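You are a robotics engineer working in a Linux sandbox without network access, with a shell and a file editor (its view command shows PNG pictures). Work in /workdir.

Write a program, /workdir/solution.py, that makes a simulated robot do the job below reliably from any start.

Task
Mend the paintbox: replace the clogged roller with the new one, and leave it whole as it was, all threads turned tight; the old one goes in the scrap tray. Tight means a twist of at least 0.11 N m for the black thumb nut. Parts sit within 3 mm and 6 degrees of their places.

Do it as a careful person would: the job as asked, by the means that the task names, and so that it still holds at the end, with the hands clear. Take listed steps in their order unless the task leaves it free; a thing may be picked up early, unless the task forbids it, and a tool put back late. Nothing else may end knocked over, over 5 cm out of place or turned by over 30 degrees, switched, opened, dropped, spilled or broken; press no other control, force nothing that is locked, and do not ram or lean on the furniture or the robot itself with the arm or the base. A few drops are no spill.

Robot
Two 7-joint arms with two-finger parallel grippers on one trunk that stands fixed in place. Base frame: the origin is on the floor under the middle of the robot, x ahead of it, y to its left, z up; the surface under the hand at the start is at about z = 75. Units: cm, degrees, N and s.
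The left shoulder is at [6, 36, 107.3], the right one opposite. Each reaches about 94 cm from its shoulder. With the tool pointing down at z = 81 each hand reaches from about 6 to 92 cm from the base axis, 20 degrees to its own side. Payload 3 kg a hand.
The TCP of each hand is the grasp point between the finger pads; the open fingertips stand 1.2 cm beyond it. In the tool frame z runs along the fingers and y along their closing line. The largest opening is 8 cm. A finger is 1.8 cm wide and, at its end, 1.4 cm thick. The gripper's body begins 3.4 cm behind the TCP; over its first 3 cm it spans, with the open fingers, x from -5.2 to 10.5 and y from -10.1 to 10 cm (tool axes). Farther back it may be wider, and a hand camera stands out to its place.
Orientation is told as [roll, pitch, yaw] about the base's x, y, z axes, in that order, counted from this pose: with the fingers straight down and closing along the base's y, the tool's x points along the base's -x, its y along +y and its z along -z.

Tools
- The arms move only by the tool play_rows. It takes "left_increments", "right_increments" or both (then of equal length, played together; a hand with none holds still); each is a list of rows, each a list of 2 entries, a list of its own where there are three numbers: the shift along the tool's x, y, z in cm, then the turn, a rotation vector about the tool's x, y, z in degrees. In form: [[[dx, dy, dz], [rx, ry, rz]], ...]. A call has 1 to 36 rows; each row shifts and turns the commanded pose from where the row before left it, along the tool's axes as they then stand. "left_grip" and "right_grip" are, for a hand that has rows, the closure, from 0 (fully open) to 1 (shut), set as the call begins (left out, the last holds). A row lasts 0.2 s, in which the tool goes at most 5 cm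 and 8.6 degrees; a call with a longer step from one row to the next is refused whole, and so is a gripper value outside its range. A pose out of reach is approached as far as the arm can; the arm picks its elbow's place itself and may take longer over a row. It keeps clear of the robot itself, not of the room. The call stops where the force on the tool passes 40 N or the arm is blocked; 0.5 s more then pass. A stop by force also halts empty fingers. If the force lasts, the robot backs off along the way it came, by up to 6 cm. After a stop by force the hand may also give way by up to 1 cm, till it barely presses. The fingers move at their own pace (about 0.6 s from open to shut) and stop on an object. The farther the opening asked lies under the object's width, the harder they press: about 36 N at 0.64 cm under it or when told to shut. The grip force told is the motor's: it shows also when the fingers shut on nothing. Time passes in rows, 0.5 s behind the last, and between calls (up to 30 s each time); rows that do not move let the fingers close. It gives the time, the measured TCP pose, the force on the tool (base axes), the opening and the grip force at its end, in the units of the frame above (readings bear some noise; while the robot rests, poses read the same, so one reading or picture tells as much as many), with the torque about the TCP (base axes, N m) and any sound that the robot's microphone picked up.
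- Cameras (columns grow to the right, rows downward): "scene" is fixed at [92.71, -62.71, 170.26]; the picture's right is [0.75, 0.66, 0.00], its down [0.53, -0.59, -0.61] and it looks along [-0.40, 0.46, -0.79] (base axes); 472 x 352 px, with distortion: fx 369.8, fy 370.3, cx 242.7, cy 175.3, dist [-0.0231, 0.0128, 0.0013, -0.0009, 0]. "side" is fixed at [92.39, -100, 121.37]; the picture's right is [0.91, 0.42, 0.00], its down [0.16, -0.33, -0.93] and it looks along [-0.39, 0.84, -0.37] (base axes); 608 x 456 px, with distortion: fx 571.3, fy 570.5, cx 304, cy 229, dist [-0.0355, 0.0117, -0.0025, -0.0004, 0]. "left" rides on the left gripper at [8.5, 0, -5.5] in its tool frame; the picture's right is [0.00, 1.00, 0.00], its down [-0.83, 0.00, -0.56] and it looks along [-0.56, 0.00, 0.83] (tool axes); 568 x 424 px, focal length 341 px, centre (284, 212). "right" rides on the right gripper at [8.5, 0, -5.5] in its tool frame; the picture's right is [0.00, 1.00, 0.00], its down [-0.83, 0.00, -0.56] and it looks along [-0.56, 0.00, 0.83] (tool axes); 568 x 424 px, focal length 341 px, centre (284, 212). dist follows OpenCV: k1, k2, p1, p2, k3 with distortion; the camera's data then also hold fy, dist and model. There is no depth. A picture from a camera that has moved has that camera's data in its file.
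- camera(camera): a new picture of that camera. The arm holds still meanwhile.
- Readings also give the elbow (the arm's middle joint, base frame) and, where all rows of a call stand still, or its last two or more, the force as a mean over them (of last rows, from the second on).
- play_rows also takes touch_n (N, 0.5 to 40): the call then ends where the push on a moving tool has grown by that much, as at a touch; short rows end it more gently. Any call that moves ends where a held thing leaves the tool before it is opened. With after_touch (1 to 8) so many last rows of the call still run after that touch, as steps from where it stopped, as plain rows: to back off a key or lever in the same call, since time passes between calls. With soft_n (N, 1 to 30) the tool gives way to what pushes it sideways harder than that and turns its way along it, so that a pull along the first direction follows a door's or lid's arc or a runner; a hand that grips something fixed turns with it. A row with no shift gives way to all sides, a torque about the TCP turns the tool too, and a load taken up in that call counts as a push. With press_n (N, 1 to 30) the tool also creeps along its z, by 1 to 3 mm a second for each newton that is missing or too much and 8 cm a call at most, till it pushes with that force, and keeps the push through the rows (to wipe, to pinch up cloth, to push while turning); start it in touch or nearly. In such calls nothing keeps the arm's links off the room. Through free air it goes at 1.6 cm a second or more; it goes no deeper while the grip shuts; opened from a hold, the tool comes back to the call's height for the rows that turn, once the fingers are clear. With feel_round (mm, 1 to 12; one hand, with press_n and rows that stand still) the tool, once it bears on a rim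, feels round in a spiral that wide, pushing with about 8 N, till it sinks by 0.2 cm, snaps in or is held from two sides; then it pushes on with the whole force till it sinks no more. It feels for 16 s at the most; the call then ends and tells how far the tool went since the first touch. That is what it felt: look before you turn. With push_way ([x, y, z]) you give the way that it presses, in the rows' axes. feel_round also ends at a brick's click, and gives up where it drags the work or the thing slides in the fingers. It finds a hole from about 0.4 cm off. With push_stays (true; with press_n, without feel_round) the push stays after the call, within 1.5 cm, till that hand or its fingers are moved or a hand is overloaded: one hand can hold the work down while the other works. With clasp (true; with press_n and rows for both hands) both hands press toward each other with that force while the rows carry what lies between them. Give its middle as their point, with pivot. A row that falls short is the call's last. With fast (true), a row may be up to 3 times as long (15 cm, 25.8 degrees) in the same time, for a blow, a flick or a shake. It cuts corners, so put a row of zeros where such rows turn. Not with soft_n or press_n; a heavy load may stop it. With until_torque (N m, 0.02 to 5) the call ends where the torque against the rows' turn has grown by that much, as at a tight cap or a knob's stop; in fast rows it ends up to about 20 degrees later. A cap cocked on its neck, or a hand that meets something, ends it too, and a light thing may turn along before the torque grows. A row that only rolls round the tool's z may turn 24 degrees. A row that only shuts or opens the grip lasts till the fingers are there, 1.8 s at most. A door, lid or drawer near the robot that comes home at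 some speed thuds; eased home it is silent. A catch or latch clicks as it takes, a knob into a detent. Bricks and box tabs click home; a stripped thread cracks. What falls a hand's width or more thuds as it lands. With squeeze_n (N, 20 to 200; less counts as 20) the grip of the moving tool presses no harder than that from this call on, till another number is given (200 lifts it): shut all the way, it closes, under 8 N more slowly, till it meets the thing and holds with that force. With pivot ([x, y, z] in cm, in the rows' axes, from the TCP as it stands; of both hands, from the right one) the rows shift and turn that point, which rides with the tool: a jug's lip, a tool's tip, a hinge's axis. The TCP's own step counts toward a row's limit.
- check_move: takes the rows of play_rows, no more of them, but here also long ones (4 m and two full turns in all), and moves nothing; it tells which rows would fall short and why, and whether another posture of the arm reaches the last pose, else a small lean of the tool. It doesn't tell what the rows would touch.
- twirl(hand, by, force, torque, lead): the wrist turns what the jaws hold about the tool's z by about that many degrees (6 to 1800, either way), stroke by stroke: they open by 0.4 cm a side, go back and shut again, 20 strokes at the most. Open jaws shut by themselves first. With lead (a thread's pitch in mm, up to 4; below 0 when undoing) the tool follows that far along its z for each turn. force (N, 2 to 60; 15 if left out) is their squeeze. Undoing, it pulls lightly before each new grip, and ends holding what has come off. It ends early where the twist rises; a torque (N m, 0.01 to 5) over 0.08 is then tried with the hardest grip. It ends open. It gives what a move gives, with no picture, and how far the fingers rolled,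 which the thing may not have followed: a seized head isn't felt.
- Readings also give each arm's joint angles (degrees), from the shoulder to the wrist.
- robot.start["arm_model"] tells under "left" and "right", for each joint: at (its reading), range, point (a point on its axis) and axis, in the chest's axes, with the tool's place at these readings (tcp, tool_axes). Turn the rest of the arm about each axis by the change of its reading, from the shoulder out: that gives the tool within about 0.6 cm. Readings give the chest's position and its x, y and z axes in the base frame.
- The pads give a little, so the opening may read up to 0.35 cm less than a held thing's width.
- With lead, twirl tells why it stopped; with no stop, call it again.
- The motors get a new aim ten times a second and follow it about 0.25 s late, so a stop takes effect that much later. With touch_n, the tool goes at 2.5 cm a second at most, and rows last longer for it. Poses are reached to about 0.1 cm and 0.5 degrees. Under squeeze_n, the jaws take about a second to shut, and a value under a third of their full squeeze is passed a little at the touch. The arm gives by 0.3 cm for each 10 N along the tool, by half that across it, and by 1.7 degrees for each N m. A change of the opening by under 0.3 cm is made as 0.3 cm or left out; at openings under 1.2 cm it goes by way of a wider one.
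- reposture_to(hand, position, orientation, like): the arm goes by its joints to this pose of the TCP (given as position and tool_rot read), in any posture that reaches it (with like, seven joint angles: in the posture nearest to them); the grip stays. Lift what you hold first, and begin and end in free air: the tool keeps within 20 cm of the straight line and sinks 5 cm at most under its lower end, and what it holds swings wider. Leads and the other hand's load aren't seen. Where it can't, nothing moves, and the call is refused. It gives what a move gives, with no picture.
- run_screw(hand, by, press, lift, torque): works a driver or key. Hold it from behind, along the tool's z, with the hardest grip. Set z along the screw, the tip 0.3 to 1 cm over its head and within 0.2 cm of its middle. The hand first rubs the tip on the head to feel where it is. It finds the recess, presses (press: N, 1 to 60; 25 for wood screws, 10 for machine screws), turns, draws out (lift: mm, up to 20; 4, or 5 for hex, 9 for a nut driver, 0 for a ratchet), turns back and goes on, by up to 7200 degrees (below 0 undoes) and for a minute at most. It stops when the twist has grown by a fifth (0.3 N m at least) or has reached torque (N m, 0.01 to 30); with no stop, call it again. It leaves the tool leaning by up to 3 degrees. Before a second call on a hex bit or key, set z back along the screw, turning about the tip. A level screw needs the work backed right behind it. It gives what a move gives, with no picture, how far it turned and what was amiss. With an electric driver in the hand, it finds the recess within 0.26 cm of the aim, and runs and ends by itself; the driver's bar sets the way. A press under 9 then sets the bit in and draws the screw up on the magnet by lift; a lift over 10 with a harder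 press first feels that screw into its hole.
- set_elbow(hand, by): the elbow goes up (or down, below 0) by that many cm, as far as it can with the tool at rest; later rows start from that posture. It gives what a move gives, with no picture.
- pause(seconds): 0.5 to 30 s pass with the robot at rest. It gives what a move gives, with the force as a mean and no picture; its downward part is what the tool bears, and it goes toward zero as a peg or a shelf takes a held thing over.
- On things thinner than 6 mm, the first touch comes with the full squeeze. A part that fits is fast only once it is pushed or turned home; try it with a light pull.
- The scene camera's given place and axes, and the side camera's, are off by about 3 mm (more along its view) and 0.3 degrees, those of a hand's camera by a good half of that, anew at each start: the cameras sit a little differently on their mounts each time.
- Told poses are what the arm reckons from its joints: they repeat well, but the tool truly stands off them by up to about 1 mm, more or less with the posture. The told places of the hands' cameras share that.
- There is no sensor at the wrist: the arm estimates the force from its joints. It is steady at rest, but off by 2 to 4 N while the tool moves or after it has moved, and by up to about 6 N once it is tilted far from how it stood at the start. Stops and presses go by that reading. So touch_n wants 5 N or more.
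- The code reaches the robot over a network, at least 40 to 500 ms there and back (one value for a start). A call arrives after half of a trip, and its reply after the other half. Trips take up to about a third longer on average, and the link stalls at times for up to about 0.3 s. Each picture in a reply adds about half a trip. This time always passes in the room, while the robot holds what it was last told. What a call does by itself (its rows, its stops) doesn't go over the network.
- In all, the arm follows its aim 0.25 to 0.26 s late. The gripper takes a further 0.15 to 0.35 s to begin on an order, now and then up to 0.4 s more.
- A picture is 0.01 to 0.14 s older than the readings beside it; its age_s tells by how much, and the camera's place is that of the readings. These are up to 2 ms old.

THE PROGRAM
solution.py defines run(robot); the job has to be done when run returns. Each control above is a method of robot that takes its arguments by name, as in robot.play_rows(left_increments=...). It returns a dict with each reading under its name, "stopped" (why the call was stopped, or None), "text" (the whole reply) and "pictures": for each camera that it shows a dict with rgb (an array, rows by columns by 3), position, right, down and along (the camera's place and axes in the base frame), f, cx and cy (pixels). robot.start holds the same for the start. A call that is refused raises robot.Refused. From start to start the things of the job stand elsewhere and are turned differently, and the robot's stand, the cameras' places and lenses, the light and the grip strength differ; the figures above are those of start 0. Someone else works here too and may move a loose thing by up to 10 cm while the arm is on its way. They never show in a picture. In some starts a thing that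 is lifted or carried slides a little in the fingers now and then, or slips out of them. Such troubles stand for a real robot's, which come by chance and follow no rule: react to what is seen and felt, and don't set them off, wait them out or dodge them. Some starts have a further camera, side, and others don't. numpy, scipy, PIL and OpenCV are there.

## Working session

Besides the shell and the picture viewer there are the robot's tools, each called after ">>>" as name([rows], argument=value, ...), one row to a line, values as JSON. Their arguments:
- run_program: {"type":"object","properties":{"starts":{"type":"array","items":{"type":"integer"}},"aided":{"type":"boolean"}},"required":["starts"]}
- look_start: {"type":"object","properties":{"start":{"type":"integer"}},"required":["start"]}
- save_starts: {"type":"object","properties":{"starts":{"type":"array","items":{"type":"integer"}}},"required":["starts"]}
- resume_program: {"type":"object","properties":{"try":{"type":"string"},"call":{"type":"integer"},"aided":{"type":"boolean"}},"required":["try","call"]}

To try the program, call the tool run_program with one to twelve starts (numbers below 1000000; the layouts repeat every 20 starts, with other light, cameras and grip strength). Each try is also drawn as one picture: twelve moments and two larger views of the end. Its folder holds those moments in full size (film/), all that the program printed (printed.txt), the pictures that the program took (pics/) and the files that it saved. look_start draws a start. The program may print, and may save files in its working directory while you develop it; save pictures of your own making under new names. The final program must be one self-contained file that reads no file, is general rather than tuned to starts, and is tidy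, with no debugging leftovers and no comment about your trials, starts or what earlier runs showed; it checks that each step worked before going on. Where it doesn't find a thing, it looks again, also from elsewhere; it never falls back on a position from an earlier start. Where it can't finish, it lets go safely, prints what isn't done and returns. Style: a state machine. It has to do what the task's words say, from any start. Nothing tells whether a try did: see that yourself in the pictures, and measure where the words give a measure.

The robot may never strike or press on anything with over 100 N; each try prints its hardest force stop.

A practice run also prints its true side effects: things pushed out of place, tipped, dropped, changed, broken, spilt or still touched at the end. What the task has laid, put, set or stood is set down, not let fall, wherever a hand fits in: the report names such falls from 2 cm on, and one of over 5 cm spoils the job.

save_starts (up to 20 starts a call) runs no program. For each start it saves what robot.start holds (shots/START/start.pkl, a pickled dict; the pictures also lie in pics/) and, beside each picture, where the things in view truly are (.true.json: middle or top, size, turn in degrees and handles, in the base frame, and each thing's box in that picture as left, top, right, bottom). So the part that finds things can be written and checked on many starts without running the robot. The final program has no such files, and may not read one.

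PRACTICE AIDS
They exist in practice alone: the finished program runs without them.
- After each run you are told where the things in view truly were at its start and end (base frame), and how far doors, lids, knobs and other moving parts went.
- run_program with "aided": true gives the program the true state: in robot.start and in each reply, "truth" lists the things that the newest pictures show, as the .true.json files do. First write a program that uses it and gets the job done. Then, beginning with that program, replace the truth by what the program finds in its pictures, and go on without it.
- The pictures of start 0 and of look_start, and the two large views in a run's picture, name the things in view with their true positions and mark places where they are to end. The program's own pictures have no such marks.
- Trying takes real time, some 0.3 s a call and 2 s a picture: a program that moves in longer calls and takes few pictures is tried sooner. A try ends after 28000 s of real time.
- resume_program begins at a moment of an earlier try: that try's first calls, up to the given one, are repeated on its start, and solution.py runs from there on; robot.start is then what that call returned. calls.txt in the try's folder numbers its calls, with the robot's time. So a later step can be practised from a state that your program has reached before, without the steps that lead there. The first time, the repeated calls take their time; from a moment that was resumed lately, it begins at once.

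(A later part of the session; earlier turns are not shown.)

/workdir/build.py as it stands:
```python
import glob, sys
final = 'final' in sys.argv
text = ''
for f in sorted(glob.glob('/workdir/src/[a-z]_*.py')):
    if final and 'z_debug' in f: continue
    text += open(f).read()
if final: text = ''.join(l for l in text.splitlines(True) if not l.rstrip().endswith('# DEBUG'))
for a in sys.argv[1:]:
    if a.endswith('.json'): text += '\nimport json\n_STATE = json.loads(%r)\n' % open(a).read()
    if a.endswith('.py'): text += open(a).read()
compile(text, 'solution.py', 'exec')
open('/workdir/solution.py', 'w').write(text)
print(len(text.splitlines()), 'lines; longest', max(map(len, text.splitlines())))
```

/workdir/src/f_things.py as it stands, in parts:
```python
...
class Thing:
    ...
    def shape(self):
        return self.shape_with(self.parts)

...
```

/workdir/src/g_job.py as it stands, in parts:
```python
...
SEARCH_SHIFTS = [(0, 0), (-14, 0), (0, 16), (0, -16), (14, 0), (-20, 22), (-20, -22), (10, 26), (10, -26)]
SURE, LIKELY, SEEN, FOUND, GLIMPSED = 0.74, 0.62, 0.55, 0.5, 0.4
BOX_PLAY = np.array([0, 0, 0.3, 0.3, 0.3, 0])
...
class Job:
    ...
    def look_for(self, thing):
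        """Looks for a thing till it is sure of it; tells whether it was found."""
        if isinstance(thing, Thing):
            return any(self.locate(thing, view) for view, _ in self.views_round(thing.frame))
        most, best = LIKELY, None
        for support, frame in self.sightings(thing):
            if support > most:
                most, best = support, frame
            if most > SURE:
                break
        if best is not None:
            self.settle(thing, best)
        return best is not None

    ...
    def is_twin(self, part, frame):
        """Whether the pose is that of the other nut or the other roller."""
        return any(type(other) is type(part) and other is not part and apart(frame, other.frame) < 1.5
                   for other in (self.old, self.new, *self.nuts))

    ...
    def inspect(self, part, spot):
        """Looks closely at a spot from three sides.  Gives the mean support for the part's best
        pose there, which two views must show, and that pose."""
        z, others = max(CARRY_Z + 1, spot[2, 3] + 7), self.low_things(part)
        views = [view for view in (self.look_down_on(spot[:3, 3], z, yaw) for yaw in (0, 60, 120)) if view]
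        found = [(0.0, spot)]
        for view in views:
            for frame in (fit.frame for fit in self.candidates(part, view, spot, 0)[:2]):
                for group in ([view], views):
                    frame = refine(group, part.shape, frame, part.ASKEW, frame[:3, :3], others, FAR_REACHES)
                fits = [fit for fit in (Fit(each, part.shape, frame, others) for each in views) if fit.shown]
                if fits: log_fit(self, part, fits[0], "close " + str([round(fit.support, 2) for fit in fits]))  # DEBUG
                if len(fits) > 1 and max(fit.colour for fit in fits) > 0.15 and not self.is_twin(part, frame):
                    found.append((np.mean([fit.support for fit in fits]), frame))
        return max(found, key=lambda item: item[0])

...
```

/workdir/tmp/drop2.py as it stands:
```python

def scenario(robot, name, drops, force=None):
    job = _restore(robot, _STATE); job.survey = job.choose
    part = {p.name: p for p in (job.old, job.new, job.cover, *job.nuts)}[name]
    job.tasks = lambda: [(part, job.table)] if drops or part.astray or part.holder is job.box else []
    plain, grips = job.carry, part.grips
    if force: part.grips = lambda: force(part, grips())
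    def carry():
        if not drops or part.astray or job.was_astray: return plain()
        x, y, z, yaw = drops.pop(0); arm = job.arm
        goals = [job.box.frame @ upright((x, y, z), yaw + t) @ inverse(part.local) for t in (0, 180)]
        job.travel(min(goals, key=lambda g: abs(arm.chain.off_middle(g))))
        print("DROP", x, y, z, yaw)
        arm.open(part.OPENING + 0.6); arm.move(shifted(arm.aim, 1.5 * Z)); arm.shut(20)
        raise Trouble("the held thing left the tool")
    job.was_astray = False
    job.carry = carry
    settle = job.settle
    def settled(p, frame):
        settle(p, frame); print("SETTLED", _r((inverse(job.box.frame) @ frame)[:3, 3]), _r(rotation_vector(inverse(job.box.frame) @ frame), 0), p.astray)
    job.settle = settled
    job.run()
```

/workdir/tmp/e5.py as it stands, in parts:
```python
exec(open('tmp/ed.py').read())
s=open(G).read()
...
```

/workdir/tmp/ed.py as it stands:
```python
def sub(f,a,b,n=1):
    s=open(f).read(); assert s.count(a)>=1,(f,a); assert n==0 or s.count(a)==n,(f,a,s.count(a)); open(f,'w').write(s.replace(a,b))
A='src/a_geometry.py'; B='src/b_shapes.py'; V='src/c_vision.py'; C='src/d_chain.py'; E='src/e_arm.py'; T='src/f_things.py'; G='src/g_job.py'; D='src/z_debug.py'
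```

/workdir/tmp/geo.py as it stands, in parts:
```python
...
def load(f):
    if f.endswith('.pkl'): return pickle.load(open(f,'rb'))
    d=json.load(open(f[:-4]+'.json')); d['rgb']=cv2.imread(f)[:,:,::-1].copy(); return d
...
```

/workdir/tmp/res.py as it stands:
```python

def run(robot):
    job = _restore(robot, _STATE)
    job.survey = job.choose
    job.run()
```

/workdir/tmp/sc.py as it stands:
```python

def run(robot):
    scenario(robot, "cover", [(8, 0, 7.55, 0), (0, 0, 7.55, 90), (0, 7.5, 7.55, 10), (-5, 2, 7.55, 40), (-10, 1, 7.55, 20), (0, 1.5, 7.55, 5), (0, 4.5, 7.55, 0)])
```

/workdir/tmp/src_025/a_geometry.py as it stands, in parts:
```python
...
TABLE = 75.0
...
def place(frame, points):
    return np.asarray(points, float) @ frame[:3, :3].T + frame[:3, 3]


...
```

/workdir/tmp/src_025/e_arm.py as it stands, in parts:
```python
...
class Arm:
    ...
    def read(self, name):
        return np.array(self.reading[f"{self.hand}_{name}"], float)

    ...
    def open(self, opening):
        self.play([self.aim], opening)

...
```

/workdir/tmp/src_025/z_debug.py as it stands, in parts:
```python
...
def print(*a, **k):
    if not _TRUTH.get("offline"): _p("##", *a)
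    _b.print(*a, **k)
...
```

```bash
cd /workdir; sed -n 1,125p src/b_shapes.py
```

```text
# ---------------------------------------------------------------- shapes of the things

class Solid:
    """A block, or a drum round its z axis, given by its half sizes."""

    def __init__(self, frame, half, is_drum):
        self.frame, self.half, self.is_drum = frame, np.array(half), is_drum
        self.into = inverse(frame)

    def hides(self, eye, points):
        """Which of the points lie behind this solid, seen from the eye."""
        start = place(self.into, eye)
        ray = place(self.into, points) - start + 1e-9
        half = self.half - 0.03
        ends = np.stack([(-half - start) / ray, (half - start) / ray])
        enter, leave = ends.min(0), ends.max(0)
        if self.is_drum:
            a, b = (ray[:, :2] ** 2).sum(1), ray[:, :2] @ start[:2]
            root = b * b - a * (start[:2] @ start[:2] - half[0] ** 2)
            chord = np.sign(root) * np.sqrt(np.abs(root))
            enter[:, 0], leave[:, 0] = (-b - chord) / a, (-b + chord) / a
        return (enter.max(1) < np.minimum(leave.min(1), 1.0)) & (leave.min(1) > 0)

    def distance(self, points):
        """How far the points lie outside this solid; below zero inside."""
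        local = np.abs(place(self.into, points))
        if self.is_drum:
            local[..., :2] = np.linalg.norm(local[..., :2], axis=-1, keepdims=True) * (1, 0)
        beyond = local - self.half
        return np.linalg.norm(np.maximum(beyond, 0), axis=-1) + np.minimum(beyond.max(-1), 0)

    def surface(self, count):
        """Points spread over the surface."""
        random = np.random.default_rng(0)
        local = random.uniform(-0.85, 0.85, (count, 3))
        areas = 1 / self.half
        faces = random.choice(3, count, p=areas / areas.sum())
        local[np.arange(count), faces] = random.choice([-1, 1], count)
        if self.is_drum:
            local[:, :2] = unit(local[:, :2]) * np.where(faces == 2, 0.7, 1.0)[:, None]
        return place(self.frame, local * self.half)


class Shape:
    """Edge samples (point, tangent, weight), coloured marks and the solids that hide them.
    The key is the colour that a search for the shape looks out for."""
    SPACING = 0.25

    def __init__(self, key=None):
        self.key = key
        self.edges = np.zeros((0, 7))
        self.solids = []
        self.marks = {}

    def _edge(self, points, tangents, weight):
        rows = np.c_[points, np.broadcast_to(tangents, points.shape), np.full(len(points), weight)]
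        self.edges = np.vstack([self.edges, rows])
        return self

    def _solid(self, solid, colour=None):
        self.solids.append(solid)
        return self.mark(colour, solid.surface(70)) if colour else self

    def mark(self, colour, points):
        self.marks[colour] = np.vstack([self.marks.get(colour, np.zeros((0, 3))), points])
        return self

    def line(self, start, end, weight=1.0, spacing=SPACING):
        start, end = np.array(start, float), np.array(end, float)
        count = max(1, round(np.linalg.norm(end - start) / spacing))
        share = (np.arange(count)[:, None] + 0.5) / count
        return self._edge(start + share * (end - start), unit(end - start), weight)

    def rectangle(self, z, hx, hy, corner=0.1, weight=1.0):
        for side in (-1, 1):
            self.line((corner - hx, side * hy, z), (hx - corner, side * hy, z), weight)
            self.line((side * hx, corner - hy, z), (side * hx, hy - corner, z), weight)
        return self

    def ring(self, frame, radius, weight=1.0):
        angle = np.linspace(0, 2 * np.pi, max(12, int(radius * 32)), endpoint=False)
        out = np.c_[np.cos(angle), np.sin(angle), 0 * angle]
        return self._edge(place(frame, out * radius), np.cross(Z, out) @ frame[:3, :3].T, weight)

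    def block(self, centre, half, colour=None, turn=(0, 0, 0)):
        return self._solid(Solid(pose(centre, turn), half, False), colour)

    def drum(self, centre, radius, half, colour=None, turn=(0, 0, 0), rims=(-1, 1)):
        frame = pose(centre, turn)
        for side in rims:
            self.ring(frame @ pose(side * half * Z), radius)
        return self._solid(Solid(frame, (radius, radius, half), True), colour)

    def add(self, other, frame):
        for solid in other.solids:
            self._solid(Solid(frame @ solid.frame, solid.half, solid.is_drum))
        for colour, points in other.marks.items():
            self.mark(colour, place(frame, points))
        edges = other.edges
        return self._edge(place(frame, edges[:, :3]), edges[:, 3:6] @ frame[:3, :3].T, edges[:, 6])

    def outline(self, eye):
        """The edge samples, with the drums' silhouettes as seen from the eye."""
        outline = Shape()
        for drum in (solid for solid in self.solids if solid.is_drum):
            seen = place(drum.into, eye)
            radius, half = drum.half[1:]
            spread = math.acos(min(1.0, radius / (np.linalg.norm(seen[:2]) + 1e-9)))
            for side in (-1, 1):
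                angle = math.atan2(seen[1], seen[0]) + side * spread
                rim = radius * np.array([math.cos(angle), math.sin(angle), 0])
                outline.line(*place(drum.frame, [rim - half * Z, rim + half * Z]), spacing=0.2)
        return np.vstack([self.edges, outline.edges])

    def hides(self, eye, points):
        hidden = np.zeros(len(points), bool)
        for solid in self.solids:
            hidden |= solid.hides(eye, points)
        return hidden

    @property
    def size(self):
        return float(np.linalg.norm(self.edges[:, :2], axis=1).mean())
```

```bash
cd /workdir; cat src/c_vision.py
```

```text
# ---------------------------------------------------------------- seeing

def ramp(value, low, high):
    return np.clip((value - low) / (high - low), 0, 1)


def sample(image, pixels):
    """The image's values at an array of (column, row) positions, zero outside."""
    grid = np.ascontiguousarray(pixels.reshape(len(pixels), -1, 2), np.float32)
    values = cv2.remap(image, grid, None, cv2.INTER_LINEAR, borderMode=cv2.BORDER_CONSTANT)
    return values.reshape(pixels.shape[:-1] + image.shape[2:])


class View:
    """A hand camera's picture, with the poses of the camera and of the tool.
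    Its load is what the hand held, as (shape, pose) pairs."""

    def __init__(self, picture, tool, mount, opening, tint=None):
        self.tool, self.mount, self.tint, self.load = tool, mount, tint, []
        self.focus, self.centre = picture["f"], np.array([picture["cx"], picture["cy"]]) - 0.5
        self.image = cv2.GaussianBlur(picture["rgb"].astype(np.float32), (0, 0), 0.6)
        self.free = self._clear_of_fingers(opening)
        self.colours = self._colours()
        self.directions = self._directions()

    @property
    def camera(self):
        return self.tool @ self.mount

    def project(self, points):
        local = place(inverse(self.camera), points)
        return self.centre + self.focus * local[..., :2] / np.maximum(local[..., 2:], 0.5)

    def ground(self, pixels, z):
        """Where the rays through the pixels meet the level z."""
        camera = self.camera
        rays = np.c_[(pixels - self.centre) / self.focus, np.ones(len(pixels))] @ camera[:3, :3].T
        return camera[:3, 3] + rays * (z - camera[2, 3]) / np.minimum(rays[:, 2:], -0.05)

    def scale(self, point):
        """Pixels to the cm at a point."""
        return self.focus / max(4.0, place(inverse(self.camera), point)[2])

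    def _clear_of_fingers(self, opening):
        free = np.zeros(self.image.shape[:2], np.float32)
        free[4:-4, 4:-4] = 1
        pad = itertools.product((-1.0, 1.0), (0.0, 1.5), (-0.8, 1.25))
        shank = itertools.chain(itertools.product((-1.1, 1.1), (0.5, 1.6), (-0.3,)),
                                itertools.product((-1.2, 1.2), (1.0, 4.2), (-3.4,)))
        for corners, side in itertools.product((list(pad), list(shank)), (-1, 1)):
            local = (np.array(corners) + Y * (opening / 2 - 0.1)) * (1, side, 1)
            hull = cv2.convexHull(self.project(place(self.tool, local)).astype(np.int32))
            cv2.fillConvexPoly(free, hull, 0)
        return free

    def _colours(self):
        """For each colour, how well each pixel has it.  The teal mat tells the camera's tint."""
        red, green, blue = np.log(cv2.GaussianBlur(self.image, (0, 0), 0.8) + 6).transpose(2, 0, 1)
        warm, cool, light = red - green, blue - green, green - np.median(green)
        if self.tint is None:
            lit = (self.free > 0) & (light > -0.4)
            mat = lit & (warm < np.percentile(warm[lit], 10) + 0.07)
            self.tint = np.median(warm[mat]) + 0.18, np.median(cool[mat]) + 0.02
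        warm, cool = warm - self.tint[0], cool - self.tint[1]
        plain = ramp(np.abs(cool), 0.17, 0.1)
        colours = {
            "navy": ramp(cool, -0.1, 0.0) * ramp(warm, 0.1, 0.0) * ramp(light, -0.1, -0.5),
            "grey": plain * ramp(np.abs(warm - 0.01), 0.12, 0.07) * ramp(light, -1.5, -1.0),
            "black": ramp(light, -0.3, -0.8) * ramp(np.hypot(warm - 0.02, cool), 0.2, 0.12),
            "red": ramp(warm, 0.25, 0.45) * ramp(cool, -0.3, -0.15),
            "brass": ramp(cool, -0.4, -0.65) * ramp(warm, -0.02, 0.08),
            "wood": ramp(cool, -0.13, -0.23) * ramp(warm, 0.03, 0.12),
            "green": ramp(warm, -0.2, -0.32) * ramp(cool, -0.02, -0.1) * ramp(light, -0.2, -0.5),
            "mat": plain * ramp(np.abs(warm + 0.18), 0.13, 0.08) * ramp(light, -1.5, -1.2),
        }
        return {name: (share * self.free).astype(np.float32) for name, share in colours.items()}

    def _directions(self):
        """The edges' directions at twice their angle, scaled by how clear the edges are."""
        image = cv2.GaussianBlur(self.image, (0, 0), 0.7)
        across, down = (cv2.Sobel(image, -1, *way, scale=1 / 8) for way in ((1, 0), (0, 1)))
        field = np.dstack([(across ** 2 - down ** 2).mean(2), (2 * across * down).mean(2)])
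        faint = (0.8 + 0.02 * image.mean(2)) ** 2
        return field * (self.free / (np.linalg.norm(field, axis=2) + faint))[..., None]

    def shows(self, points):
        """Which points lie in the picture, clear of the fingers."""
        return sample(self.free, self.project(points)) > 0.9

    def features(self, shape, frame, others, anywhere=False):
        """The edge samples and marks of a posed shape that neither it nor the others hide."""
        eye = self.camera[:3, 3]
        groups = [shape.outline(place(inverse(frame), eye)), *shape.marks.values()]
        points = place(frame, np.vstack([group[:, :3] for group in groups]))
        seen = self.shows(points) | anywhere
        for other, other_frame in [(shape, frame), *others, *self.load]:
            into = inverse(other_frame)
            seen &= ~other.hides(place(into, eye), place(into, points))
        seen = np.split(seen, np.cumsum([len(group) for group in groups[:-1]]))
        edges, *marks = (group[kept] for group, kept in zip(groups, seen))
        return edges, {colour: points[::len(points) // 40 + 1]
                       for colour, points in zip(shape.marks, marks) if len(points) > 2}

    def colouring(self, marks, frame, shifts=np.zeros((1, 3))):
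        """For each shift of a pose, the share of its marks that show their colour."""
        shares = [sample(self.colours[colour], self.project(place(frame, points) + shifts[:, None]))
                  .mean(1) for colour, points in marks.items()]
        return np.mean(shares or [np.zeros(len(shifts))], axis=0)

    def normals(self, points, tangents):
        pixels = self.project(points)
        along = unit(self.project(points + 0.05 * tangents) - pixels)
        return pixels, along[..., ::-1] * (-1, 1)

    def nearest_edges(self, pixels, normals, reach):
        """How far along each normal the best edge lies, and how clear it is."""
        offsets = np.arange(-reach - 1.5, reach + 1.6, 0.5)
        line = pixels[:, None] + offsets[:, None] * normals[:, None]
        along = (normals[:, ::-1] * (-1, 1))[:, None]
        profile = sum(sample(self.image, line + k * along) for k in (-2, -1, 0, 1, 2)) / 5
        slope = np.sqrt(((profile[:, 2:] - profile[:, :-2]) ** 2).mean(2))
        before, here, after = slope[:, :-2], slope[:, 1:-1], slope[:, 2:]
        offsets = offsets[2:-2]
        clarity = here ** 2 / (here ** 2 + (1.0 + 0.03 * profile[:, 2:-2].mean(2)) ** 2)
        merit = (here >= np.maximum(before, after)) * clarity * here ** 0.25
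        best = np.arange(len(pixels)), (merit * np.exp(-0.7 * (offsets / reach) ** 2)).argmax(1)
        fine = 0.25 * (after - before) / (2 * here - before - after + 1e-6)
        return offsets[best[1]] + np.clip(fine[best], -0.25, 0.25), (clarity * (merit > 0))[best]

    def edge_equations(self, edges, frame, reach):
        """For each edge sample: its point, the pixels that a shift of it moves it across the
        edge, the pixels to the picture's edge, and the weight of that finding."""
        points = place(frame, edges[:, :3])
        pixels, normals = self.normals(points, edges[:, 3:6] @ frame[:3, :3].T)
        offsets, clarity = self.nearest_edges(pixels, normals, reach)
        local = place(inverse(self.camera), points)
        inward = -(normals * local[:, :2]).sum(1) / local[:, 2]
        slopes = np.c_[normals, inward] * self.focus / local[:, 2:] @ self.camera[:3, :3].T
        return points, slopes, offsets, edges[:, 6] * clarity / (1 + (2 * offsets / reach) ** 2)


def rates(points, slopes, origin, axes):
    """Pixels across each edge for each cm of shift and degree of turn about the origin."""
    return np.c_[slopes @ axes, np.radians(np.cross(points - origin, slopes) @ axes)]


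class Fit:
    """A shape's pose in a view, with the shares of its edges and colours that the view bears out."""

    def __init__(self, view, shape, frame, others=()):
        self.frame, self.support, self.colour, self.shown = frame, 0.0, 0.0, 0.0
        edges, marks = view.features(shape, frame, others)
        if len(edges) < 12:
            return
        pixels, normals = view.normals(place(frame, edges[:, :3]), edges[:, 3:6] @ frame[:3, :3].T)
        offsets, clarity = view.nearest_edges(pixels, normals, 2.5)
        agreed = (sample(view.directions, pixels) * doubled(normals)).sum(1)
        hit = ramp(np.abs(offsets), 2.0, 1.0) * ramp(clarity, 0.15, 0.4) * ramp(agreed, 0, 0.15)
        self.support = float(np.average(hit, weights=edges[:, 6]))
        keyed = {colour: points for colour, points in marks.items() if colour == shape.key}
        self.colour = math.prod(view.colouring(group, frame)[0] for group in (marks, keyed or marks)) ** 0.5
        self.shown = float(view.shows(place(frame, shape.edges[:, :3])).mean())

    @property
    def merit(self):
        return self.support * math.sqrt(self.colour) * min(1.0, self.shown / 0.6)


def doubled(normals):
    across, down = normals[..., 0], normals[..., 1]
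    return np.stack([across ** 2 - down ** 2, 2 * across * down], -1)


def refine(views, shape, frame, spread, axes=np.eye(3), others=(), reaches=(4, 3, 2, 2)):
    """Draws the shape's edges onto the pictures' edges; spread tells how free each motion is."""
    spread = np.maximum(spread, 1e-4)
    moved = np.zeros(6)
    for reach in reaches:
        normal, right = np.diag(1 / spread ** 2), -moved / spread ** 2
        for view in views:
            edges = view.features(shape, frame, others)[0]
            if len(edges):
                points, slopes, offsets, weights = view.edge_equations(edges, frame, reach)
                rows = rates(points, slopes, frame[:3, 3], axes)
                normal, right = normal + rows.T * weights @ rows, right + rows.T @ (weights * offsets)
        step = np.linalg.solve(normal, right)
        frame, moved = stepped(frame, step, axes), moved + step
    return frame


def calibrate(views, shape, frames, others):
    """How the camera truly sits on its hand, and the shape's pose, from its fits in views
    between which the hand was rolled.  The camera's error turns with the hand; the shape doesn't."""
    spread = np.array([5, 5, 1e-4, 1e-4, 1e-4, 5, 0.3, 0.3, 0.3, 0.3, 0.3, 0.3])
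    frame, mount = upright((*frames[0][:2, 3], TABLE), yaw_of(frames[0])), views[0].mount
    for _ in range(3):
        normal, right = np.diag(25 / spread ** 2), np.zeros(12)
        for view, own in zip(views, frames):
            edges = view.features(shape, own, others)[0]
            points, slopes, offsets, weights = view.edge_equations(edges, own, 2)
            offsets = offsets + ((points - place(frame, edges[:, :3])) * slopes).sum(1)
            rows = np.c_[rates(points, slopes, frame[:3, 3], np.eye(3)),
                         -rates(points, slopes, view.camera[:3, 3], view.tool[:3, :3])]
            normal, right = normal + rows.T * weights @ rows, right + rows.T @ (weights * offsets)
        step = np.linalg.solve(normal, right) * (spread > 0.1)
        frame, mount = stepped(frame, step[:6], np.eye(3)), stepped(mount, step[6:], np.eye(3))
        frames = [frame] * len(views)
        for view in views:
            view.mount = mount
    return mount, frame


def spaced(half_range, step):
    count = math.ceil(half_range / step - 0.5)
    return np.linspace(-half_range, half_range, 2 * count + 1) if count > 0 else np.zeros(1)


def scan(view, shape, guess, ranges, axes, others):
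    """The best (score, pose) pairs of a grid within the ranges (three shifts, three turns)."""
    scale = view.scale(guess[:3, 3])
    step = max(2.5 / scale, min(max(ranges[:3]) / 8, shape.size / 5, 1.0))
    blur = 0.5 * step * scale
    directions = cv2.GaussianBlur(view.directions, (0, 0), blur) * math.sqrt(blur)
    shifts = np.array(list(itertools.product(*(spaced(r, step) for r in ranges[:3])))) @ axes.T
    turn_step = math.degrees(1.2 * step / shape.size)
    found = []
    for turn in itertools.product(*(spaced(r, turn_step) for r in ranges[3:])):
        frame = stepped(guess, np.r_[0, 0, 0, turn], axes)
        edges, marks = view.features(shape, frame, others, anywhere=True)
        if len(edges) >= 12:
            edges = edges[::len(edges) // 150 + 1]
            pixels, normals = view.normals(place(frame, edges[:, :3]) + shifts[:, None],
                                           edges[:, 3:6] @ frame[:3, :3].T)
            scores = (sample(directions, pixels) * doubled(normals)).sum(2) @ edges[:, 6]
            scores = scores / max(edges[:, 6].sum(), 30) + 0.6 * view.colouring(marks, frame, shifts)
            found += [(scores[k], shifted(frame, shifts[k])) for k in np.argsort(-scores)[:2]]
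    return sorted(found, key=lambda item: -item[0]), blur


def match(view, shape, guess, ranges, axes=np.eye(3), others=(), play=0.0):
    """The best fit within the ranges about the guess; play frees further motions a little.
    The fit that starts from the guess itself stands unless another is clearly better."""
    found, blur = scan(view, shape, guess, ranges, axes, others)
    spread, reaches = np.array(ranges) + play, (max(4.0, 2 * blur), 3, 3, 2, 2)
    fits = [Fit(view, shape, refine([view], shape, frame, spread, axes, others, reaches), others)
            for frame in [guess] + [frame for _, frame in found[:4]]]
    return max(fits, key=lambda fit: fit.merit + 0.04 * (fit is fits[0]))


def find(view, shape, resting, reach, yaw_range, others=()):
    """The best fits of a shape that rests like the given pose, within (x, y) reach of that pose."""
    half = 7.0 if shape.size > 3 else 4.0
    shifts = np.array(list(itertools.product(spaced(half, 0.7), spaced(half, 0.7), [0])))
    counts = [round(length / (2 * half)) for length in reach]
    found = []
    for tile in itertools.product(*(range(-count, count + 1) for count in counts), [0]):
        guess = shifted(resting, 2 * half * np.array(tile))
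        if view.colouring({shape.key: shape.marks[shape.key][::4]}, guess, shifts).max() > 0.15:
            found += scan(view, shape, guess, (half, half, 0, 0, 0, yaw_range), np.eye(3), ())[0][:2]
    found.sort(key=lambda item: -item[0])
    near = (1.2, 1.2, 0, 0, 0, min(yaw_range, 50 / shape.size))
    starts = distinct([frame for _, frame in found], 1.2)[:6]
    fits = [match(view, shape, frame, near, others=others) for frame in starts]
    return sorted(fits, key=lambda fit: -fit.merit)
```

```bash
cd /workdir; cat > tmp/e1.py <<'EOF'
exec(open('tmp/ed.py').read())
sub(G, "SURE, LIKELY, SEEN, FOUND, GLIMPSED = 0.74, 0.62, 0.55, 0.5, 0.4", "CERTAIN, SURE, LIKELY, SEEN, FOUND, GLIMPSED = 0.85, 0.74, 0.68, 0.55, 0.5, 0.4")
sub(G, "            if most > SURE:\n                break", "            if most > CERTAIN:\n                break")
sub(G, """                if len(fits) > 1 and max(fit.colour for fit in fits) > 0.15 and not self.is_twin(part, frame):
""", """                possible = (place(frame, part.shape.edges[:, :3])[:, 2].min() > TABLE - 0.6
                            and not self.is_twin(part, frame))
                if possible and len(fits) > 1 and max(fit.colour for fit in fits) > 0.15:
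""")
EOF
python3 tmp/e1.py; python3 build.py runs/026_start102/state_0376_choose.json tmp/drop2.py tmp/sc.py; sed -n 215,220p runs/026_start102/calls.txt | cut -c1-150
```

```text
1902 lines; longest 10261
215 374.0 s play_rows
216 375.4 s play_rows
217 376.3 s play_rows
218 376.4 s camera
219 380.8 s play_rows
220 381.6 s play_rows
```

>>> resume_program(try="026_start102", call=218, aided=true)

```text
start 102: the program ran to its end; ended at 3573 s after 896 calls; force stops 0; side effects: none; picture: runs/029_start102/film.png
truly, at the start (base frame, cm): paintbox middle [47.2, 4.0, 77.8], turned 101.0 degrees; new roller middle [52.8, -11.7, 77.7], turned 90.0 degrees; roller cover middle [47.2, 4.0, 80.0], turned 101.0 degrees; black thumb nut middle [48.2, -1.1, 80.2], turned 101.0 degrees; black thumb nut middle [46.2, 9.1, 80.2], turned 101.0 degrees; clogged roller middle [47.2, 4.0, 78.4], turned 101.0 degrees; scrap tin top [35.2, 23.3, 75.4], turned -102.0 degrees; rivet press ram middle [69.0, 35.0, 89.5], slid to -0.0 (shut 0.0, open 2.6); rivet press lever middle [72.8, 38.4, 103.9], turned to -0.0 degrees (shut 0.0, open 55.0); brown whisker middle [58.8, 25.4, 75.6], turned -62.0 degrees; brown nose middle [60.1, 23.1, 75.5], turned 96.0 degrees; brown whisker middle [59.4, 20.5, 75.6], turned 74.0 degrees; crooked brown whisker middle [60.9, 25.9, 75.6], turned 144.0 degrees; brown cat holder middle [59.4, 23.0, 75.3], turned 96.0 degrees; brown whisker middle [61.3, 20.7, 75.6], turned -62.0 degrees; scrap tray middle [35.2, 23.3, 76.4], turned -102.0 degrees
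truly, at the end (base frame, cm): paintbox middle [47.2, 4.0, 77.8], turned 101.0 degrees; new roller middle [52.8, -11.7, 77.7], turned 90.0 degrees; roller cover middle [43.3, -4.3, 77.7], turned -51.0 degrees; black thumb nut middle [35.2, -2.4, 75.7], turned 65.0 degrees; clogged roller middle [47.1, 4.0, 78.4], turned 100.0 degrees; scrap tin top [35.2, 23.3, 75.4], turned -102.0 degrees; leather patch middle [68.7, -5.4, 75.6], turned 105.0 degrees; leather patch middle [68.7, -5.5, 75.4], turned 106.0 degrees; leather patch middle [68.7, -5.5, 75.2], turned 107.0 degrees; leather patch middle [68.8, -5.1, 75.3], turned 104.0 degrees; leather patch middle [68.7, -5.2, 75.1], turned 105.0 degrees; roller rest middle [52.8, -11.7, 76.4], turned 90.0 degrees; double-sided tape roll middle [80.2, -25.4, 76.2], turned 90.0 degrees; thread spool middle [77.9, 3.2, 77.4], turned 58.0 degrees; ruler middle [86.0, -11.1, 75.1], turned 39.0 degrees; leather thread caddy middle [78.1, 4.4, 78.1], turned 90.0 degrees
truly, parts that move: rivet press ram slides from 0 (shut) to 26 (open) mm: -0 at the start, -0 to -0 on the way, -0 at the end; rivet press lever turns from 0 (shut) to 55 (open) degrees: -0 at the start, -0 to -0 on the way, -0 at the end
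DROP 8 0 7.55 0
Trouble in state carry: the held thing left the tool
SETTLED [10.23, 0.91, 3.03] [1.0, 28.0, -4.0] True
DROP 0 0 7.55 90
Trouble in state carry: the held thing left the tool
SETTLED [0.17, -0.02, 4.46] [8.0, 8.0, 89.0] True
DROP 0 7.5 7.55 10
Trouble in state carry: the held thing left the tool
SETTLED [0.0, 7.54, 0.38] [-6.0, 1.0, 11.0] True
DROP -5 2 7.55 40
Trouble in state carry: the held thing left the tool
SETTLED [-0.02, 0.02, 3.41] [1.0, 0.0, 0.0] True
Trouble in state grasp: the cover isn't where it was
The cover wasn't found.
Not finished. Still to be done: the cover
```

```bash
cd /workdir; f=runs/029_start102/log.txt; grep -n -e "^## " -e "settled" -e "close" -e "plan " $f | cut -c1-190 | head -70
```

```text
3:    plan left room 3.7 joints [46.0, 7.0, -16.0, 93.0, 12.0, 97.0, 29.0] stroke 0 cpu 0
13:## DROP 8 0 7.55 0
14:## Trouble in state carry: the held thing left the tool
22:    v8 close [0.95, 0.94, 0.95] cover [44.2, 13.79, 78.06] yaw 96.4 s0.95 c0.91 v0.96 m0.91 axis [-0.1, 0.88, -0.47] T[44.3, 14.4, 79.0] 97.0/28
23:    v8 close [0.41, 0.19, 0.14] cover [45.69, 13.86, 76.28] yaw 121.3 s0.41 c0.74 v1.00 m0.35 axis [-0.52, 0.85, 0.01] T[44.3, 14.4, 79.0] 97.0/28
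24:    v8 close [0.95, 0.94, 0.95] cover [44.2, 13.79, 78.06] yaw 96.4 s0.95 c0.91 v0.96 m0.91 axis [-0.1, 0.88, -0.47] T[44.3, 14.4, 79.0] 97.0/28
25:    v8 close [0.17, 0.48, 0.17] cover [42.69, 13.49, 75.01] yaw 79.1 s0.17 c0.53 v1.00 m0.12 axis [0.19, 0.98, 0.08] T[44.3, 14.4, 79.0] 97.0/28
26:    v8 close [0.39, 0.43, 0.55] cover [44.27, 13.33, 75.5] yaw 96.6 s0.39 c0.81 v1.00 m0.35 axis [-0.12, 0.99, 0.0] T[44.3, 14.4, 79.0] 97.0/28
27:    v8 close [0.95, 0.94, 0.95] cover [44.2, 13.79, 78.06] yaw 96.4 s0.95 c0.91 v0.96 m0.91 axis [-0.1, 0.88, -0.47] T[44.3, 14.4, 79.0] 97.0/28
28:    settled cover in table [44.2, 13.79, 78.06] axis [-0.1, 0.88, -0.47] astray True
29:## SETTLED [10.23, 0.91, 3.03] [1.0, 28.0, -4.0] True
32:    plan left room 2.8 joints [46.0, 7.0, -16.0, 93.0, 12.0, 97.0, 29.0] stroke 0 cpu 37
49:    plan left room 2.3 joints [-35.0, 22.0, 78.0, 93.0, -8.0, 97.0, 46.0] stroke 0 cpu 43
59:## DROP 0 0 7.55 90
60:## Trouble in state carry: the held thing left the tool
68:    v22 close [0.97, 0.91, 0.93] cover [46.95, 4.07, 79.46] yaw -169.7 s0.97 c0.95 v1.00 m0.95 axis [-0.98, -0.18, 0.0] T[47.1, 4.4, 80.5] -169.0/10
69:    v22 close [0.43, 0.07, 0.21] cover [49.64, 4.77, 74.79] yaw -168.1 s0.43 c0.99 v1.00 m0.42 axis [-0.97, -0.21, -0.13] T[47.1, 4.4, 80.5] -169.0/10
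70:    v22 close [0.97, 0.91, 0.93] cover [46.95, 4.07, 79.46] yaw -169.7 s0.97 c0.95 v1.00 m0.95 axis [-0.98, -0.18, 0.0] T[47.1, 4.4, 80.5] -169.0/10
71:    v22 close [0.12, 0.23, 0.2] cover [47.05, 2.1, 76.79] yaw -159.1 s0.12 c0.85 v1.00 m0.11 axis [-0.87, -0.33, -0.35] T[47.1, 4.4, 80.5] -169.0/10
72:    v22 close [0.97, 0.91, 0.93] cover [46.95, 4.07, 79.46] yaw -169.7 s0.97 c0.95 v1.00 m0.95 axis [-0.98, -0.18, 0.0] T[47.1, 4.4, 80.5] -169.0/10
73:    v22 close [0.45, 0.26, 0.39] cover [47.68, 3.38, 77.39] yaw -164.4 s0.45 c1.00 v1.00 m0.45 axis [-0.9, -0.3, -0.33] T[47.1, 4.4, 80.5] -169.0/10
74:    settled cover in table [46.95, 4.07, 79.46] axis [-0.98, -0.18, 0.0] astray True
75:## SETTLED [0.17, -0.02, 4.46] [8.0, 8.0, 89.0] True
78:    plan left room 2.4 joints [-35.0, 22.0, 78.0, 93.0, -8.0, 97.0, 46.0] stroke 0 cpu 83
96:    plan left room 2.3 joints [46.0, 7.0, -16.0, 93.0, 12.0, 97.0, 29.0] stroke 0 cpu 85
106:## DROP 0 7.5 7.55 10
107:## Trouble in state carry: the held thing left the tool
115:    v36 close [0.97, 0.97, 0.99] cover [39.53, 2.54, 75.42] yaw 111.7 s0.97 c0.90 v1.00 m0.92 axis [-0.37, 0.93, -0.02] T[39.6, 2.6, 76.5] 112.0/6
116:    v36 close [0.52, 0.26, 0.19] cover [41.11, 2.56, 77.55] yaw -88.8 s0.52 c0.74 v1.00 m0.45 axis [0.05, -0.92, -0.4] T[39.6, 2.6, 76.5] 112.0/6
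117:    v36 close [0.97, 0.97, 0.99] cover [39.53, 2.54, 75.42] yaw 111.7 s0.97 c0.90 v1.00 m0.92 axis [-0.37, 0.93, -0.02] T[39.6, 2.6, 76.5] 112.0/6
118:    v36 close [0.77, 0.65, 0.49] cover [46.95, 4.0, 78.49] yaw 100.6 s0.77 c0.41 v0.53 m0.44 axis [-0.18, 0.98, -0.01] T[39.6, 2.6, 76.5] 112.0/6
119:    v36 close [0.97, 0.97, 0.99] cover [39.53, 2.54, 75.42] yaw 111.7 s0.97 c0.90 v1.00 m0.92 axis [-0.37, 0.93, -0.02] T[39.6, 2.6, 76.5] 112.0/6
120:    v36 close [0.16, 0.23, 0.52] cover [39.36, 3.26, 76.87] yaw -69.8 s0.16 c0.70 v1.00 m0.14 axis [0.32, -0.92, -0.22] T[39.6, 2.6, 76.5] 112.0/6
121:    settled cover in table [39.53, 2.54, 75.42] axis [-0.37, 0.93, -0.02] astray True
122:## SETTLED [0.0, 7.54, 0.38] [-6.0, 1.0, 11.0] True
125:    plan left room 3.8 joints [46.0, 7.0, -16.0, 93.0, 12.0, 97.0, 29.0] stroke 0 cpu 119
143:    plan left room 2.3 joints [-35.0, 22.0, 78.0, 93.0, -8.0, 97.0, 46.0] stroke 0 cpu 124
153:## DROP -5 2 7.55 40
154:## Trouble in state carry: the held thing left the tool
162:    v50 close [0.64, 0.68, 0.57] cover [46.96, 3.97, 78.31] yaw 100.1 s0.64 c0.12 v0.77 m0.22 axis [-0.18, 0.98, -0.04] T[43.3, -4.3, 77.7] -51.0/46
163:    v50 close [0.24, 0.37, 0.16] cover [43.09, -5.32, 76.87] yaw 140.0 s0.24 c0.83 v1.00 m0.22 axis [-0.71, 0.65, -0.27] T[43.3, -4.3, 77.7] -51.0/46
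164:    v50 close [0.69, 0.62, 0.56] cover [46.93, 3.96, 78.41] yaw 100.6 s0.69 c0.11 v0.77 m0.22 axis [-0.18, 0.98, -0.02] T[43.3, -4.3, 77.7] -51.0/46
165:    v50 close [0.27, 0.35, 0.24] cover [42.55, -10.86, 75.09] yaw -0.6 s0.27 c0.93 v0.95 m0.26 axis [1.0, -0.01, -0.0] T[43.3, -4.3, 77.7] -51.0/46
166:    v50 close [0.09, 0.1, 0.31] cover [40.43, -11.13, 77.25] yaw -125.3 s0.09 c0.71 v0.93 m0.08 axis [-0.51, -0.82, -0.28] T[43.3, -4.3, 77.7] -51.0/46
167:    v50 close [0.23, 0.14, 0.39] cover [45.69, 1.34, 76.69] yaw 95.9 s0.23 c0.65 v1.00 m0.18 axis [-0.05, 0.9, -0.43] T[43.3, -4.3, 77.7] -51.0/46
168:    v52 close [0.4, 0.35] cover [31.47, -11.59, 76.95] yaw -178.5 s0.40 c0.93 v0.81 m0.39 axis [-0.95, -0.1, -0.29] T[43.3, -4.3, 77.7] -51.0/46
169:    v52 close [0.35, 0.34] cover [38.74, -12.49, 74.56] yaw -0.3 s0.35 c1.00 v1.00 m0.35 axis [1.0, -0.02, -0.04] T[43.3, -4.3, 77.7] -51.0/46
170:    v52 close [0.36, 0.33] cover [38.7, -11.9, 76.25] yaw -0.3 s0.36 c1.00 v0.99 m0.36 axis [0.98, -0.07, -0.17] T[43.3, -4.3, 77.7] -51.0/46
171:    v52 close [0.35, 0.34] cover [38.75, -12.51, 74.48] yaw -0.3 s0.35 c1.00 v1.00 m0.35 axis [1.0, 0.0, 0.02] T[43.3, -4.3, 77.7] -51.0/46
177:    v56 close [0.34, 0.41, 0.25] cover [44.08, -4.19, 74.75] yaw -54.8 s0.34 c0.90 v1.00 m0.32 axis [0.58, -0.81, 0.03] T[43.3, -4.3, 77.7] -51.0/46
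178:    v56 close [0.3, 0.26, 0.23] cover [43.57, -3.5, 76.49] yaw -49.2 s0.30 c0.87 v0.96 m0.28 axis [0.66, -0.72, -0.23] T[43.3, -4.3, 77.7] -51.0/46
179:    v56 close [0.61, 0.66, 0.8] cover [46.95, 3.88, 78.41] yaw 100.5 s0.61 c0.07 v1.00 m0.16 axis [-0.18, 0.98, -0.0] T[43.3, -4.3, 77.7] -51.0/46
180:    v56 close [0.23, 0.52, 0.17] cover [47.56, 1.13, 75.73] yaw -84.8 s0.23 c0.38 v1.00 m0.14 axis [0.09, -0.99, -0.08] T[43.3, -4.3, 77.7] -51.0/46
181:    v56 close [0.57, 0.65, 0.78] cover [46.94, 3.88, 78.38] yaw 100.5 s0.57 c0.05 v1.00 m0.13 axis [-0.18, 0.98, -0.0] T[43.3, -4.3, 77.7] -51.0/46
182:    v56 close [0.42, 0.62, 0.69] cover [46.96, 3.73, 76.6] yaw 99.8 s0.42 c0.11 v1.00 m0.14 axis [-0.18, 0.92, -0.36] T[43.3, -4.3, 77.7] -51.0/46
183:    v59 close [0.28, 0.15, 0.2] cover [69.28, -12.35, 75.19] yaw 0.9 s0.28 c1.00 v1.00 m0.28 axis [0.92, -0.12, -0.37] T[43.3, -4.3, 77.7] -51.0/46
184:    v59 close [0.22, 0.24, 0.25] cover [65.92, -12.14, 75.79] yaw -0.2 s0.22 c1.00 v0.97 m0.22 axis [1.0, -0.0, 0.0] T[43.3, -4.3, 77.7] -51.0/46
185:    v59 close [0.15, 0.43, 0.21] cover [74.48, -8.2, 78.71] yaw -14.5 s0.15 c0.20 v0.57 m0.06 axis [0.94, -0.2, -0.28] T[43.3, -4.3, 77.7] -51.0/46
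186:    v59 close [0.03, 0.37, 0.35] cover [74.1, -15.46, 71.8] yaw 1.1 s0.03 c1.00 v0.96 m0.03 axis [1.0, -0.01, -0.04] T[43.3, -4.3, 77.7] -51.0/46
187:    v59 close [0.17, 0.34, 0.3] cover [65.72, -5.5, 75.19] yaw 13.4 s0.17 c0.20 v1.00 m0.07 axis [0.91, 0.3, 0.28] T[43.3, -4.3, 77.7] -51.0/46
188:    v59 close [0.1, 0.17, 0.18] cover [62.87, -11.63, 75.53] yaw 173.8 s0.10 c0.96 v0.80 m0.10 axis [-0.99, 0.13, 0.07] T[43.3, -4.3, 77.7] -51.0/46
194:    v63 close [0.27, 0.32, 0.32] cover [31.4, -12.2, 74.78] yaw -0.0 s0.27 c0.98 v1.00 m0.27 axis [1.0, -0.0, -0.0] T[43.3, -4.3, 77.7] -51.0/46
195:    v63 close [0.33, 0.09, 0.04] cover [32.15, -12.58, 77.78] yaw 177.4 s0.33 c1.00 v1.00 m0.33 axis [-0.93, 0.05, -0.37] T[43.3, -4.3, 77.7] -51.0/46
196:    v63 close [0.68] cover [40.81, 1.4, 78.97] yaw 84.7 s0.68 c0.72 v0.67 m0.58 axis [-0.02, 0.95, -0.3] T[43.3, -4.3, 77.7] -51.0/46
197:    v63 close [0.08, 0.22, 0.2] cover [38.17, -12.03, 75.23] yaw 0.2 s0.08 c1.00 v0.67 m0.08 axis [1.0, 0.0, 0.01] T[43.3, -4.3, 77.7] -51.0/46
198:    v63 close [0.13, 0.2, 0.3] cover [31.7, -11.74, 76.73] yaw 1.5 s0.13 c0.61 v1.00 m0.10 axis [0.97, -0.08, -0.23] T[43.3, -4.3, 77.7] -51.0/46
199:    v63 close [0.1, 0.08, 0.34] cover [34.68, -11.95, 76.01] yaw -0.4 s0.10 c0.98 v0.86 m0.10 axis [0.96, -0.09, -0.26] T[43.3, -4.3, 77.7] -51.0/46
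200:    v66 close [0.26, 0.18, 0.16] cover [31.34, 24.0, 76.91] yaw 78.7 s0.26 c0.98 v1.00 m0.26 axis [0.19, 0.96, -0.2] T[43.3, -4.3, 77.7] -51.0/46
201:    v66 close [0.62, 0.04, 0.11] cover [31.64, 27.85, 74.22] yaw -102.3 s0.62 c0.77 v1.00 m0.55 axis [-0.24, -0.95, 0.2] T[43.3, -4.3, 77.7] -51.0/46
202:    v66 close [0.18, 0.36, 0.21] cover [33.71, 20.63, 75.6] yaw -10.2 s0.18 c0.91 v1.00 m0.18 axis [0.98, -0.18, -0.11] T[43.3, -4.3, 77.7] -51.0/46
```

View /workdir/runs/029_start102/film.png

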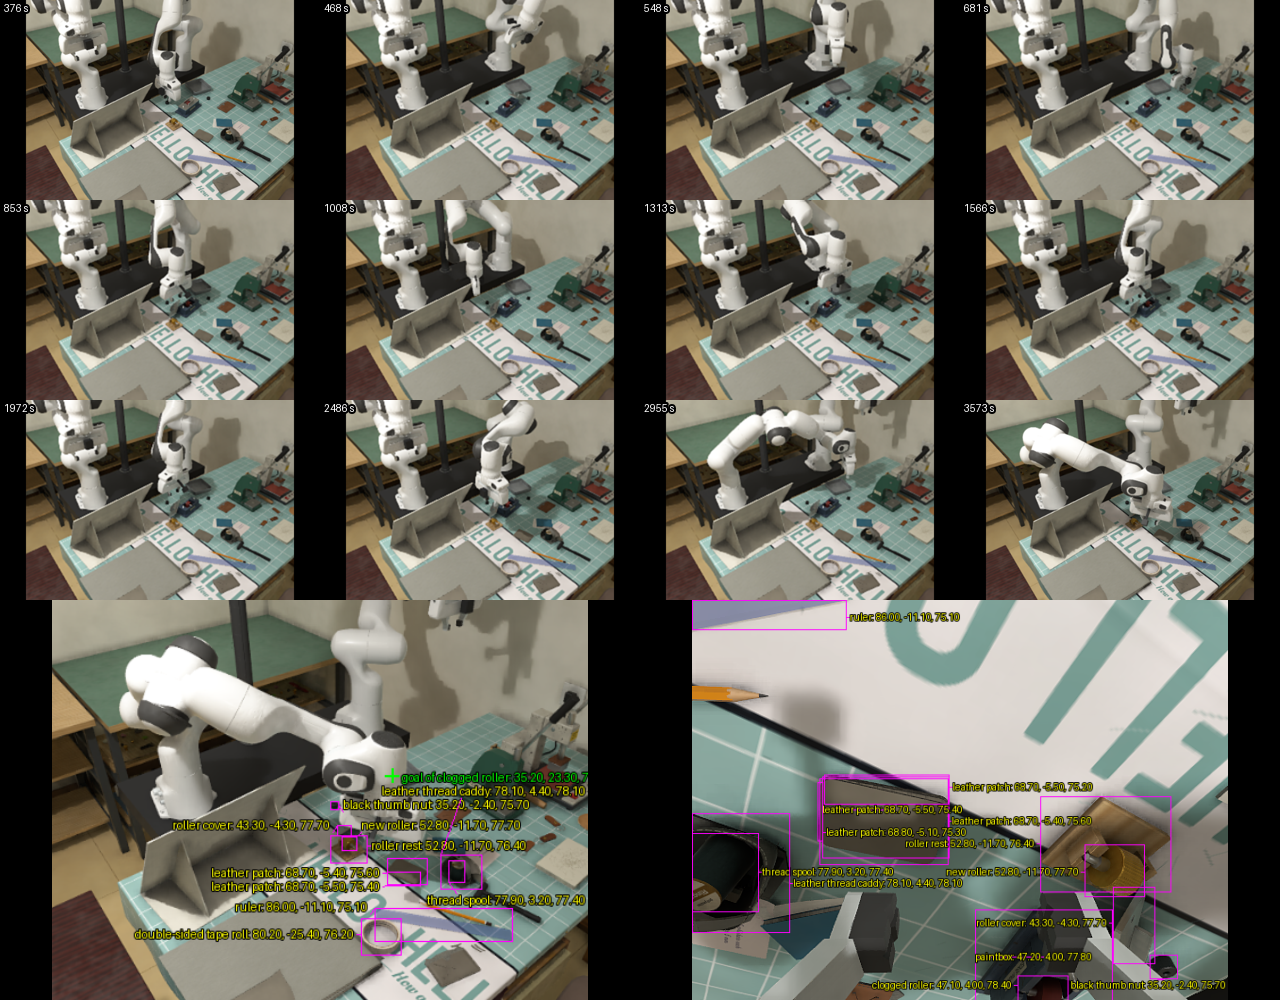

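```bash
cd /workdir; python3 build.py runs/023_start47/state_1174_choose.json tmp/res.py; sed -n 743,747p runs/023_start47/calls.txt; python3 - <<'EOF'
import json
d=json.load(open('runs/023_start47/state_1174_choose.json'))
print({k:(v[0],[round(r[3],1) for r in v[1][:3]],round(v[1][2][2],1),v[2],v[3]) for k,v in d['parts'].items()}, d['things'].keys())
EOF
```

```text
1882 lines; longest 17601
743 1173.3 s play_rows
744 1174.1 s play_rows
745 1174.2 s camera
746 1178.6 s play_rows
747 1179.4 s play_rows
{'clogged roller': ('table', [58.6, 27.0, 76.9], 1.0, False, True), 'new roller': ('paintbox', [0.0, 0.0, 3.4], 1.0, False, True), 'cover': ('paintbox', [0.0, -0.0, 4.0], 1.0, False, True), 'first nut': ('table', [55.0, 15.1, 75.7], 1.0, False, False), 'second nut': ('table', [47.4, 6.0, 75.7], 1.0, False, False)} dict_keys(['paintbox', 'scrap tray', 'roller rest', 'leaflet', 'press', 'hand'])
```

>>> resume_program(try="023_start47", call=745, aided=true)

```text
start 47: the program ran to its end; ended at 1956 s after 558 calls; force stops 0; side effects: none; picture: runs/030_start47/film.png
truly, at the start (base frame, cm): paintbox middle [63.5, 1.4, 77.8], turned 93.0 degrees; new roller middle [68.6, -12.2, 77.7], turned 80.0 degrees; roller cover middle [63.5, 1.4, 80.0], turned 93.0 degrees; black thumb nut middle [63.8, -3.7, 80.2], turned 93.0 degrees; black thumb nut middle [63.2, 6.6, 80.2], turned 93.0 degrees; clogged roller middle [63.5, 1.4, 78.4], turned 93.0 degrees; scrap tin top [58.4, 26.7, 75.4], turned -107.0 degrees; scrap tray middle [58.4, 26.7, 76.4], turned -107.0 degrees; rivet press ram middle [84.0, 30.0, 89.5], slid to -0.0 (shut 0.0, open 2.6); rivet press lever middle [87.8, 33.4, 103.9], turned to -0.0 degrees (shut 0.0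, open 55.0); brown whisker middle [73.8, 20.4, 75.6], turned -62.0 degrees; crooked brown whisker middle [75.9, 20.9, 75.6], turned 144.0 degrees; brown nose middle [75.1, 18.1, 75.5], turned 96.0 degrees; brown cat holder middle [74.4, 18.0, 75.3], turned 96.0 degrees; brown whisker middle [74.4, 15.5, 75.6], turned 74.0 degrees; brown whisker middle [76.3, 15.7, 75.6], turned -62.0 degrees
truly, at the end (base frame, cm): paintbox middle [63.4, 1.4, 77.8], turned 93.0 degrees; new roller middle [63.4, 1.4, 78.4], turned 93.0 degrees; roller cover middle [63.5, 1.4, 80.0], turned 92.0 degrees; black thumb nut middle [63.7, -3.8, 80.2], turned -2.0 degrees; black thumb nut middle [63.2, 6.6, 80.2], turned 74.0 degrees; clogged roller middle [58.4, 27.0, 77.0], turned 73.0 degrees; scrap tin top [58.4, 26.7, 75.4], turned -107.0 degrees; leaflet middle [52.0, -41.2, 88.3], turned -90.0 degrees
truly, parts that move: rivet press ram slides from 0 (shut) to 26 (open) mm: -0 at the start, -0 to -0 on the way, -0 at the end; rivet press lever turns from 0 (shut) to 55 (open) degrees: -0 at the start, -0 to -0 on the way, -0 at the end
The paintbox is mended.
```

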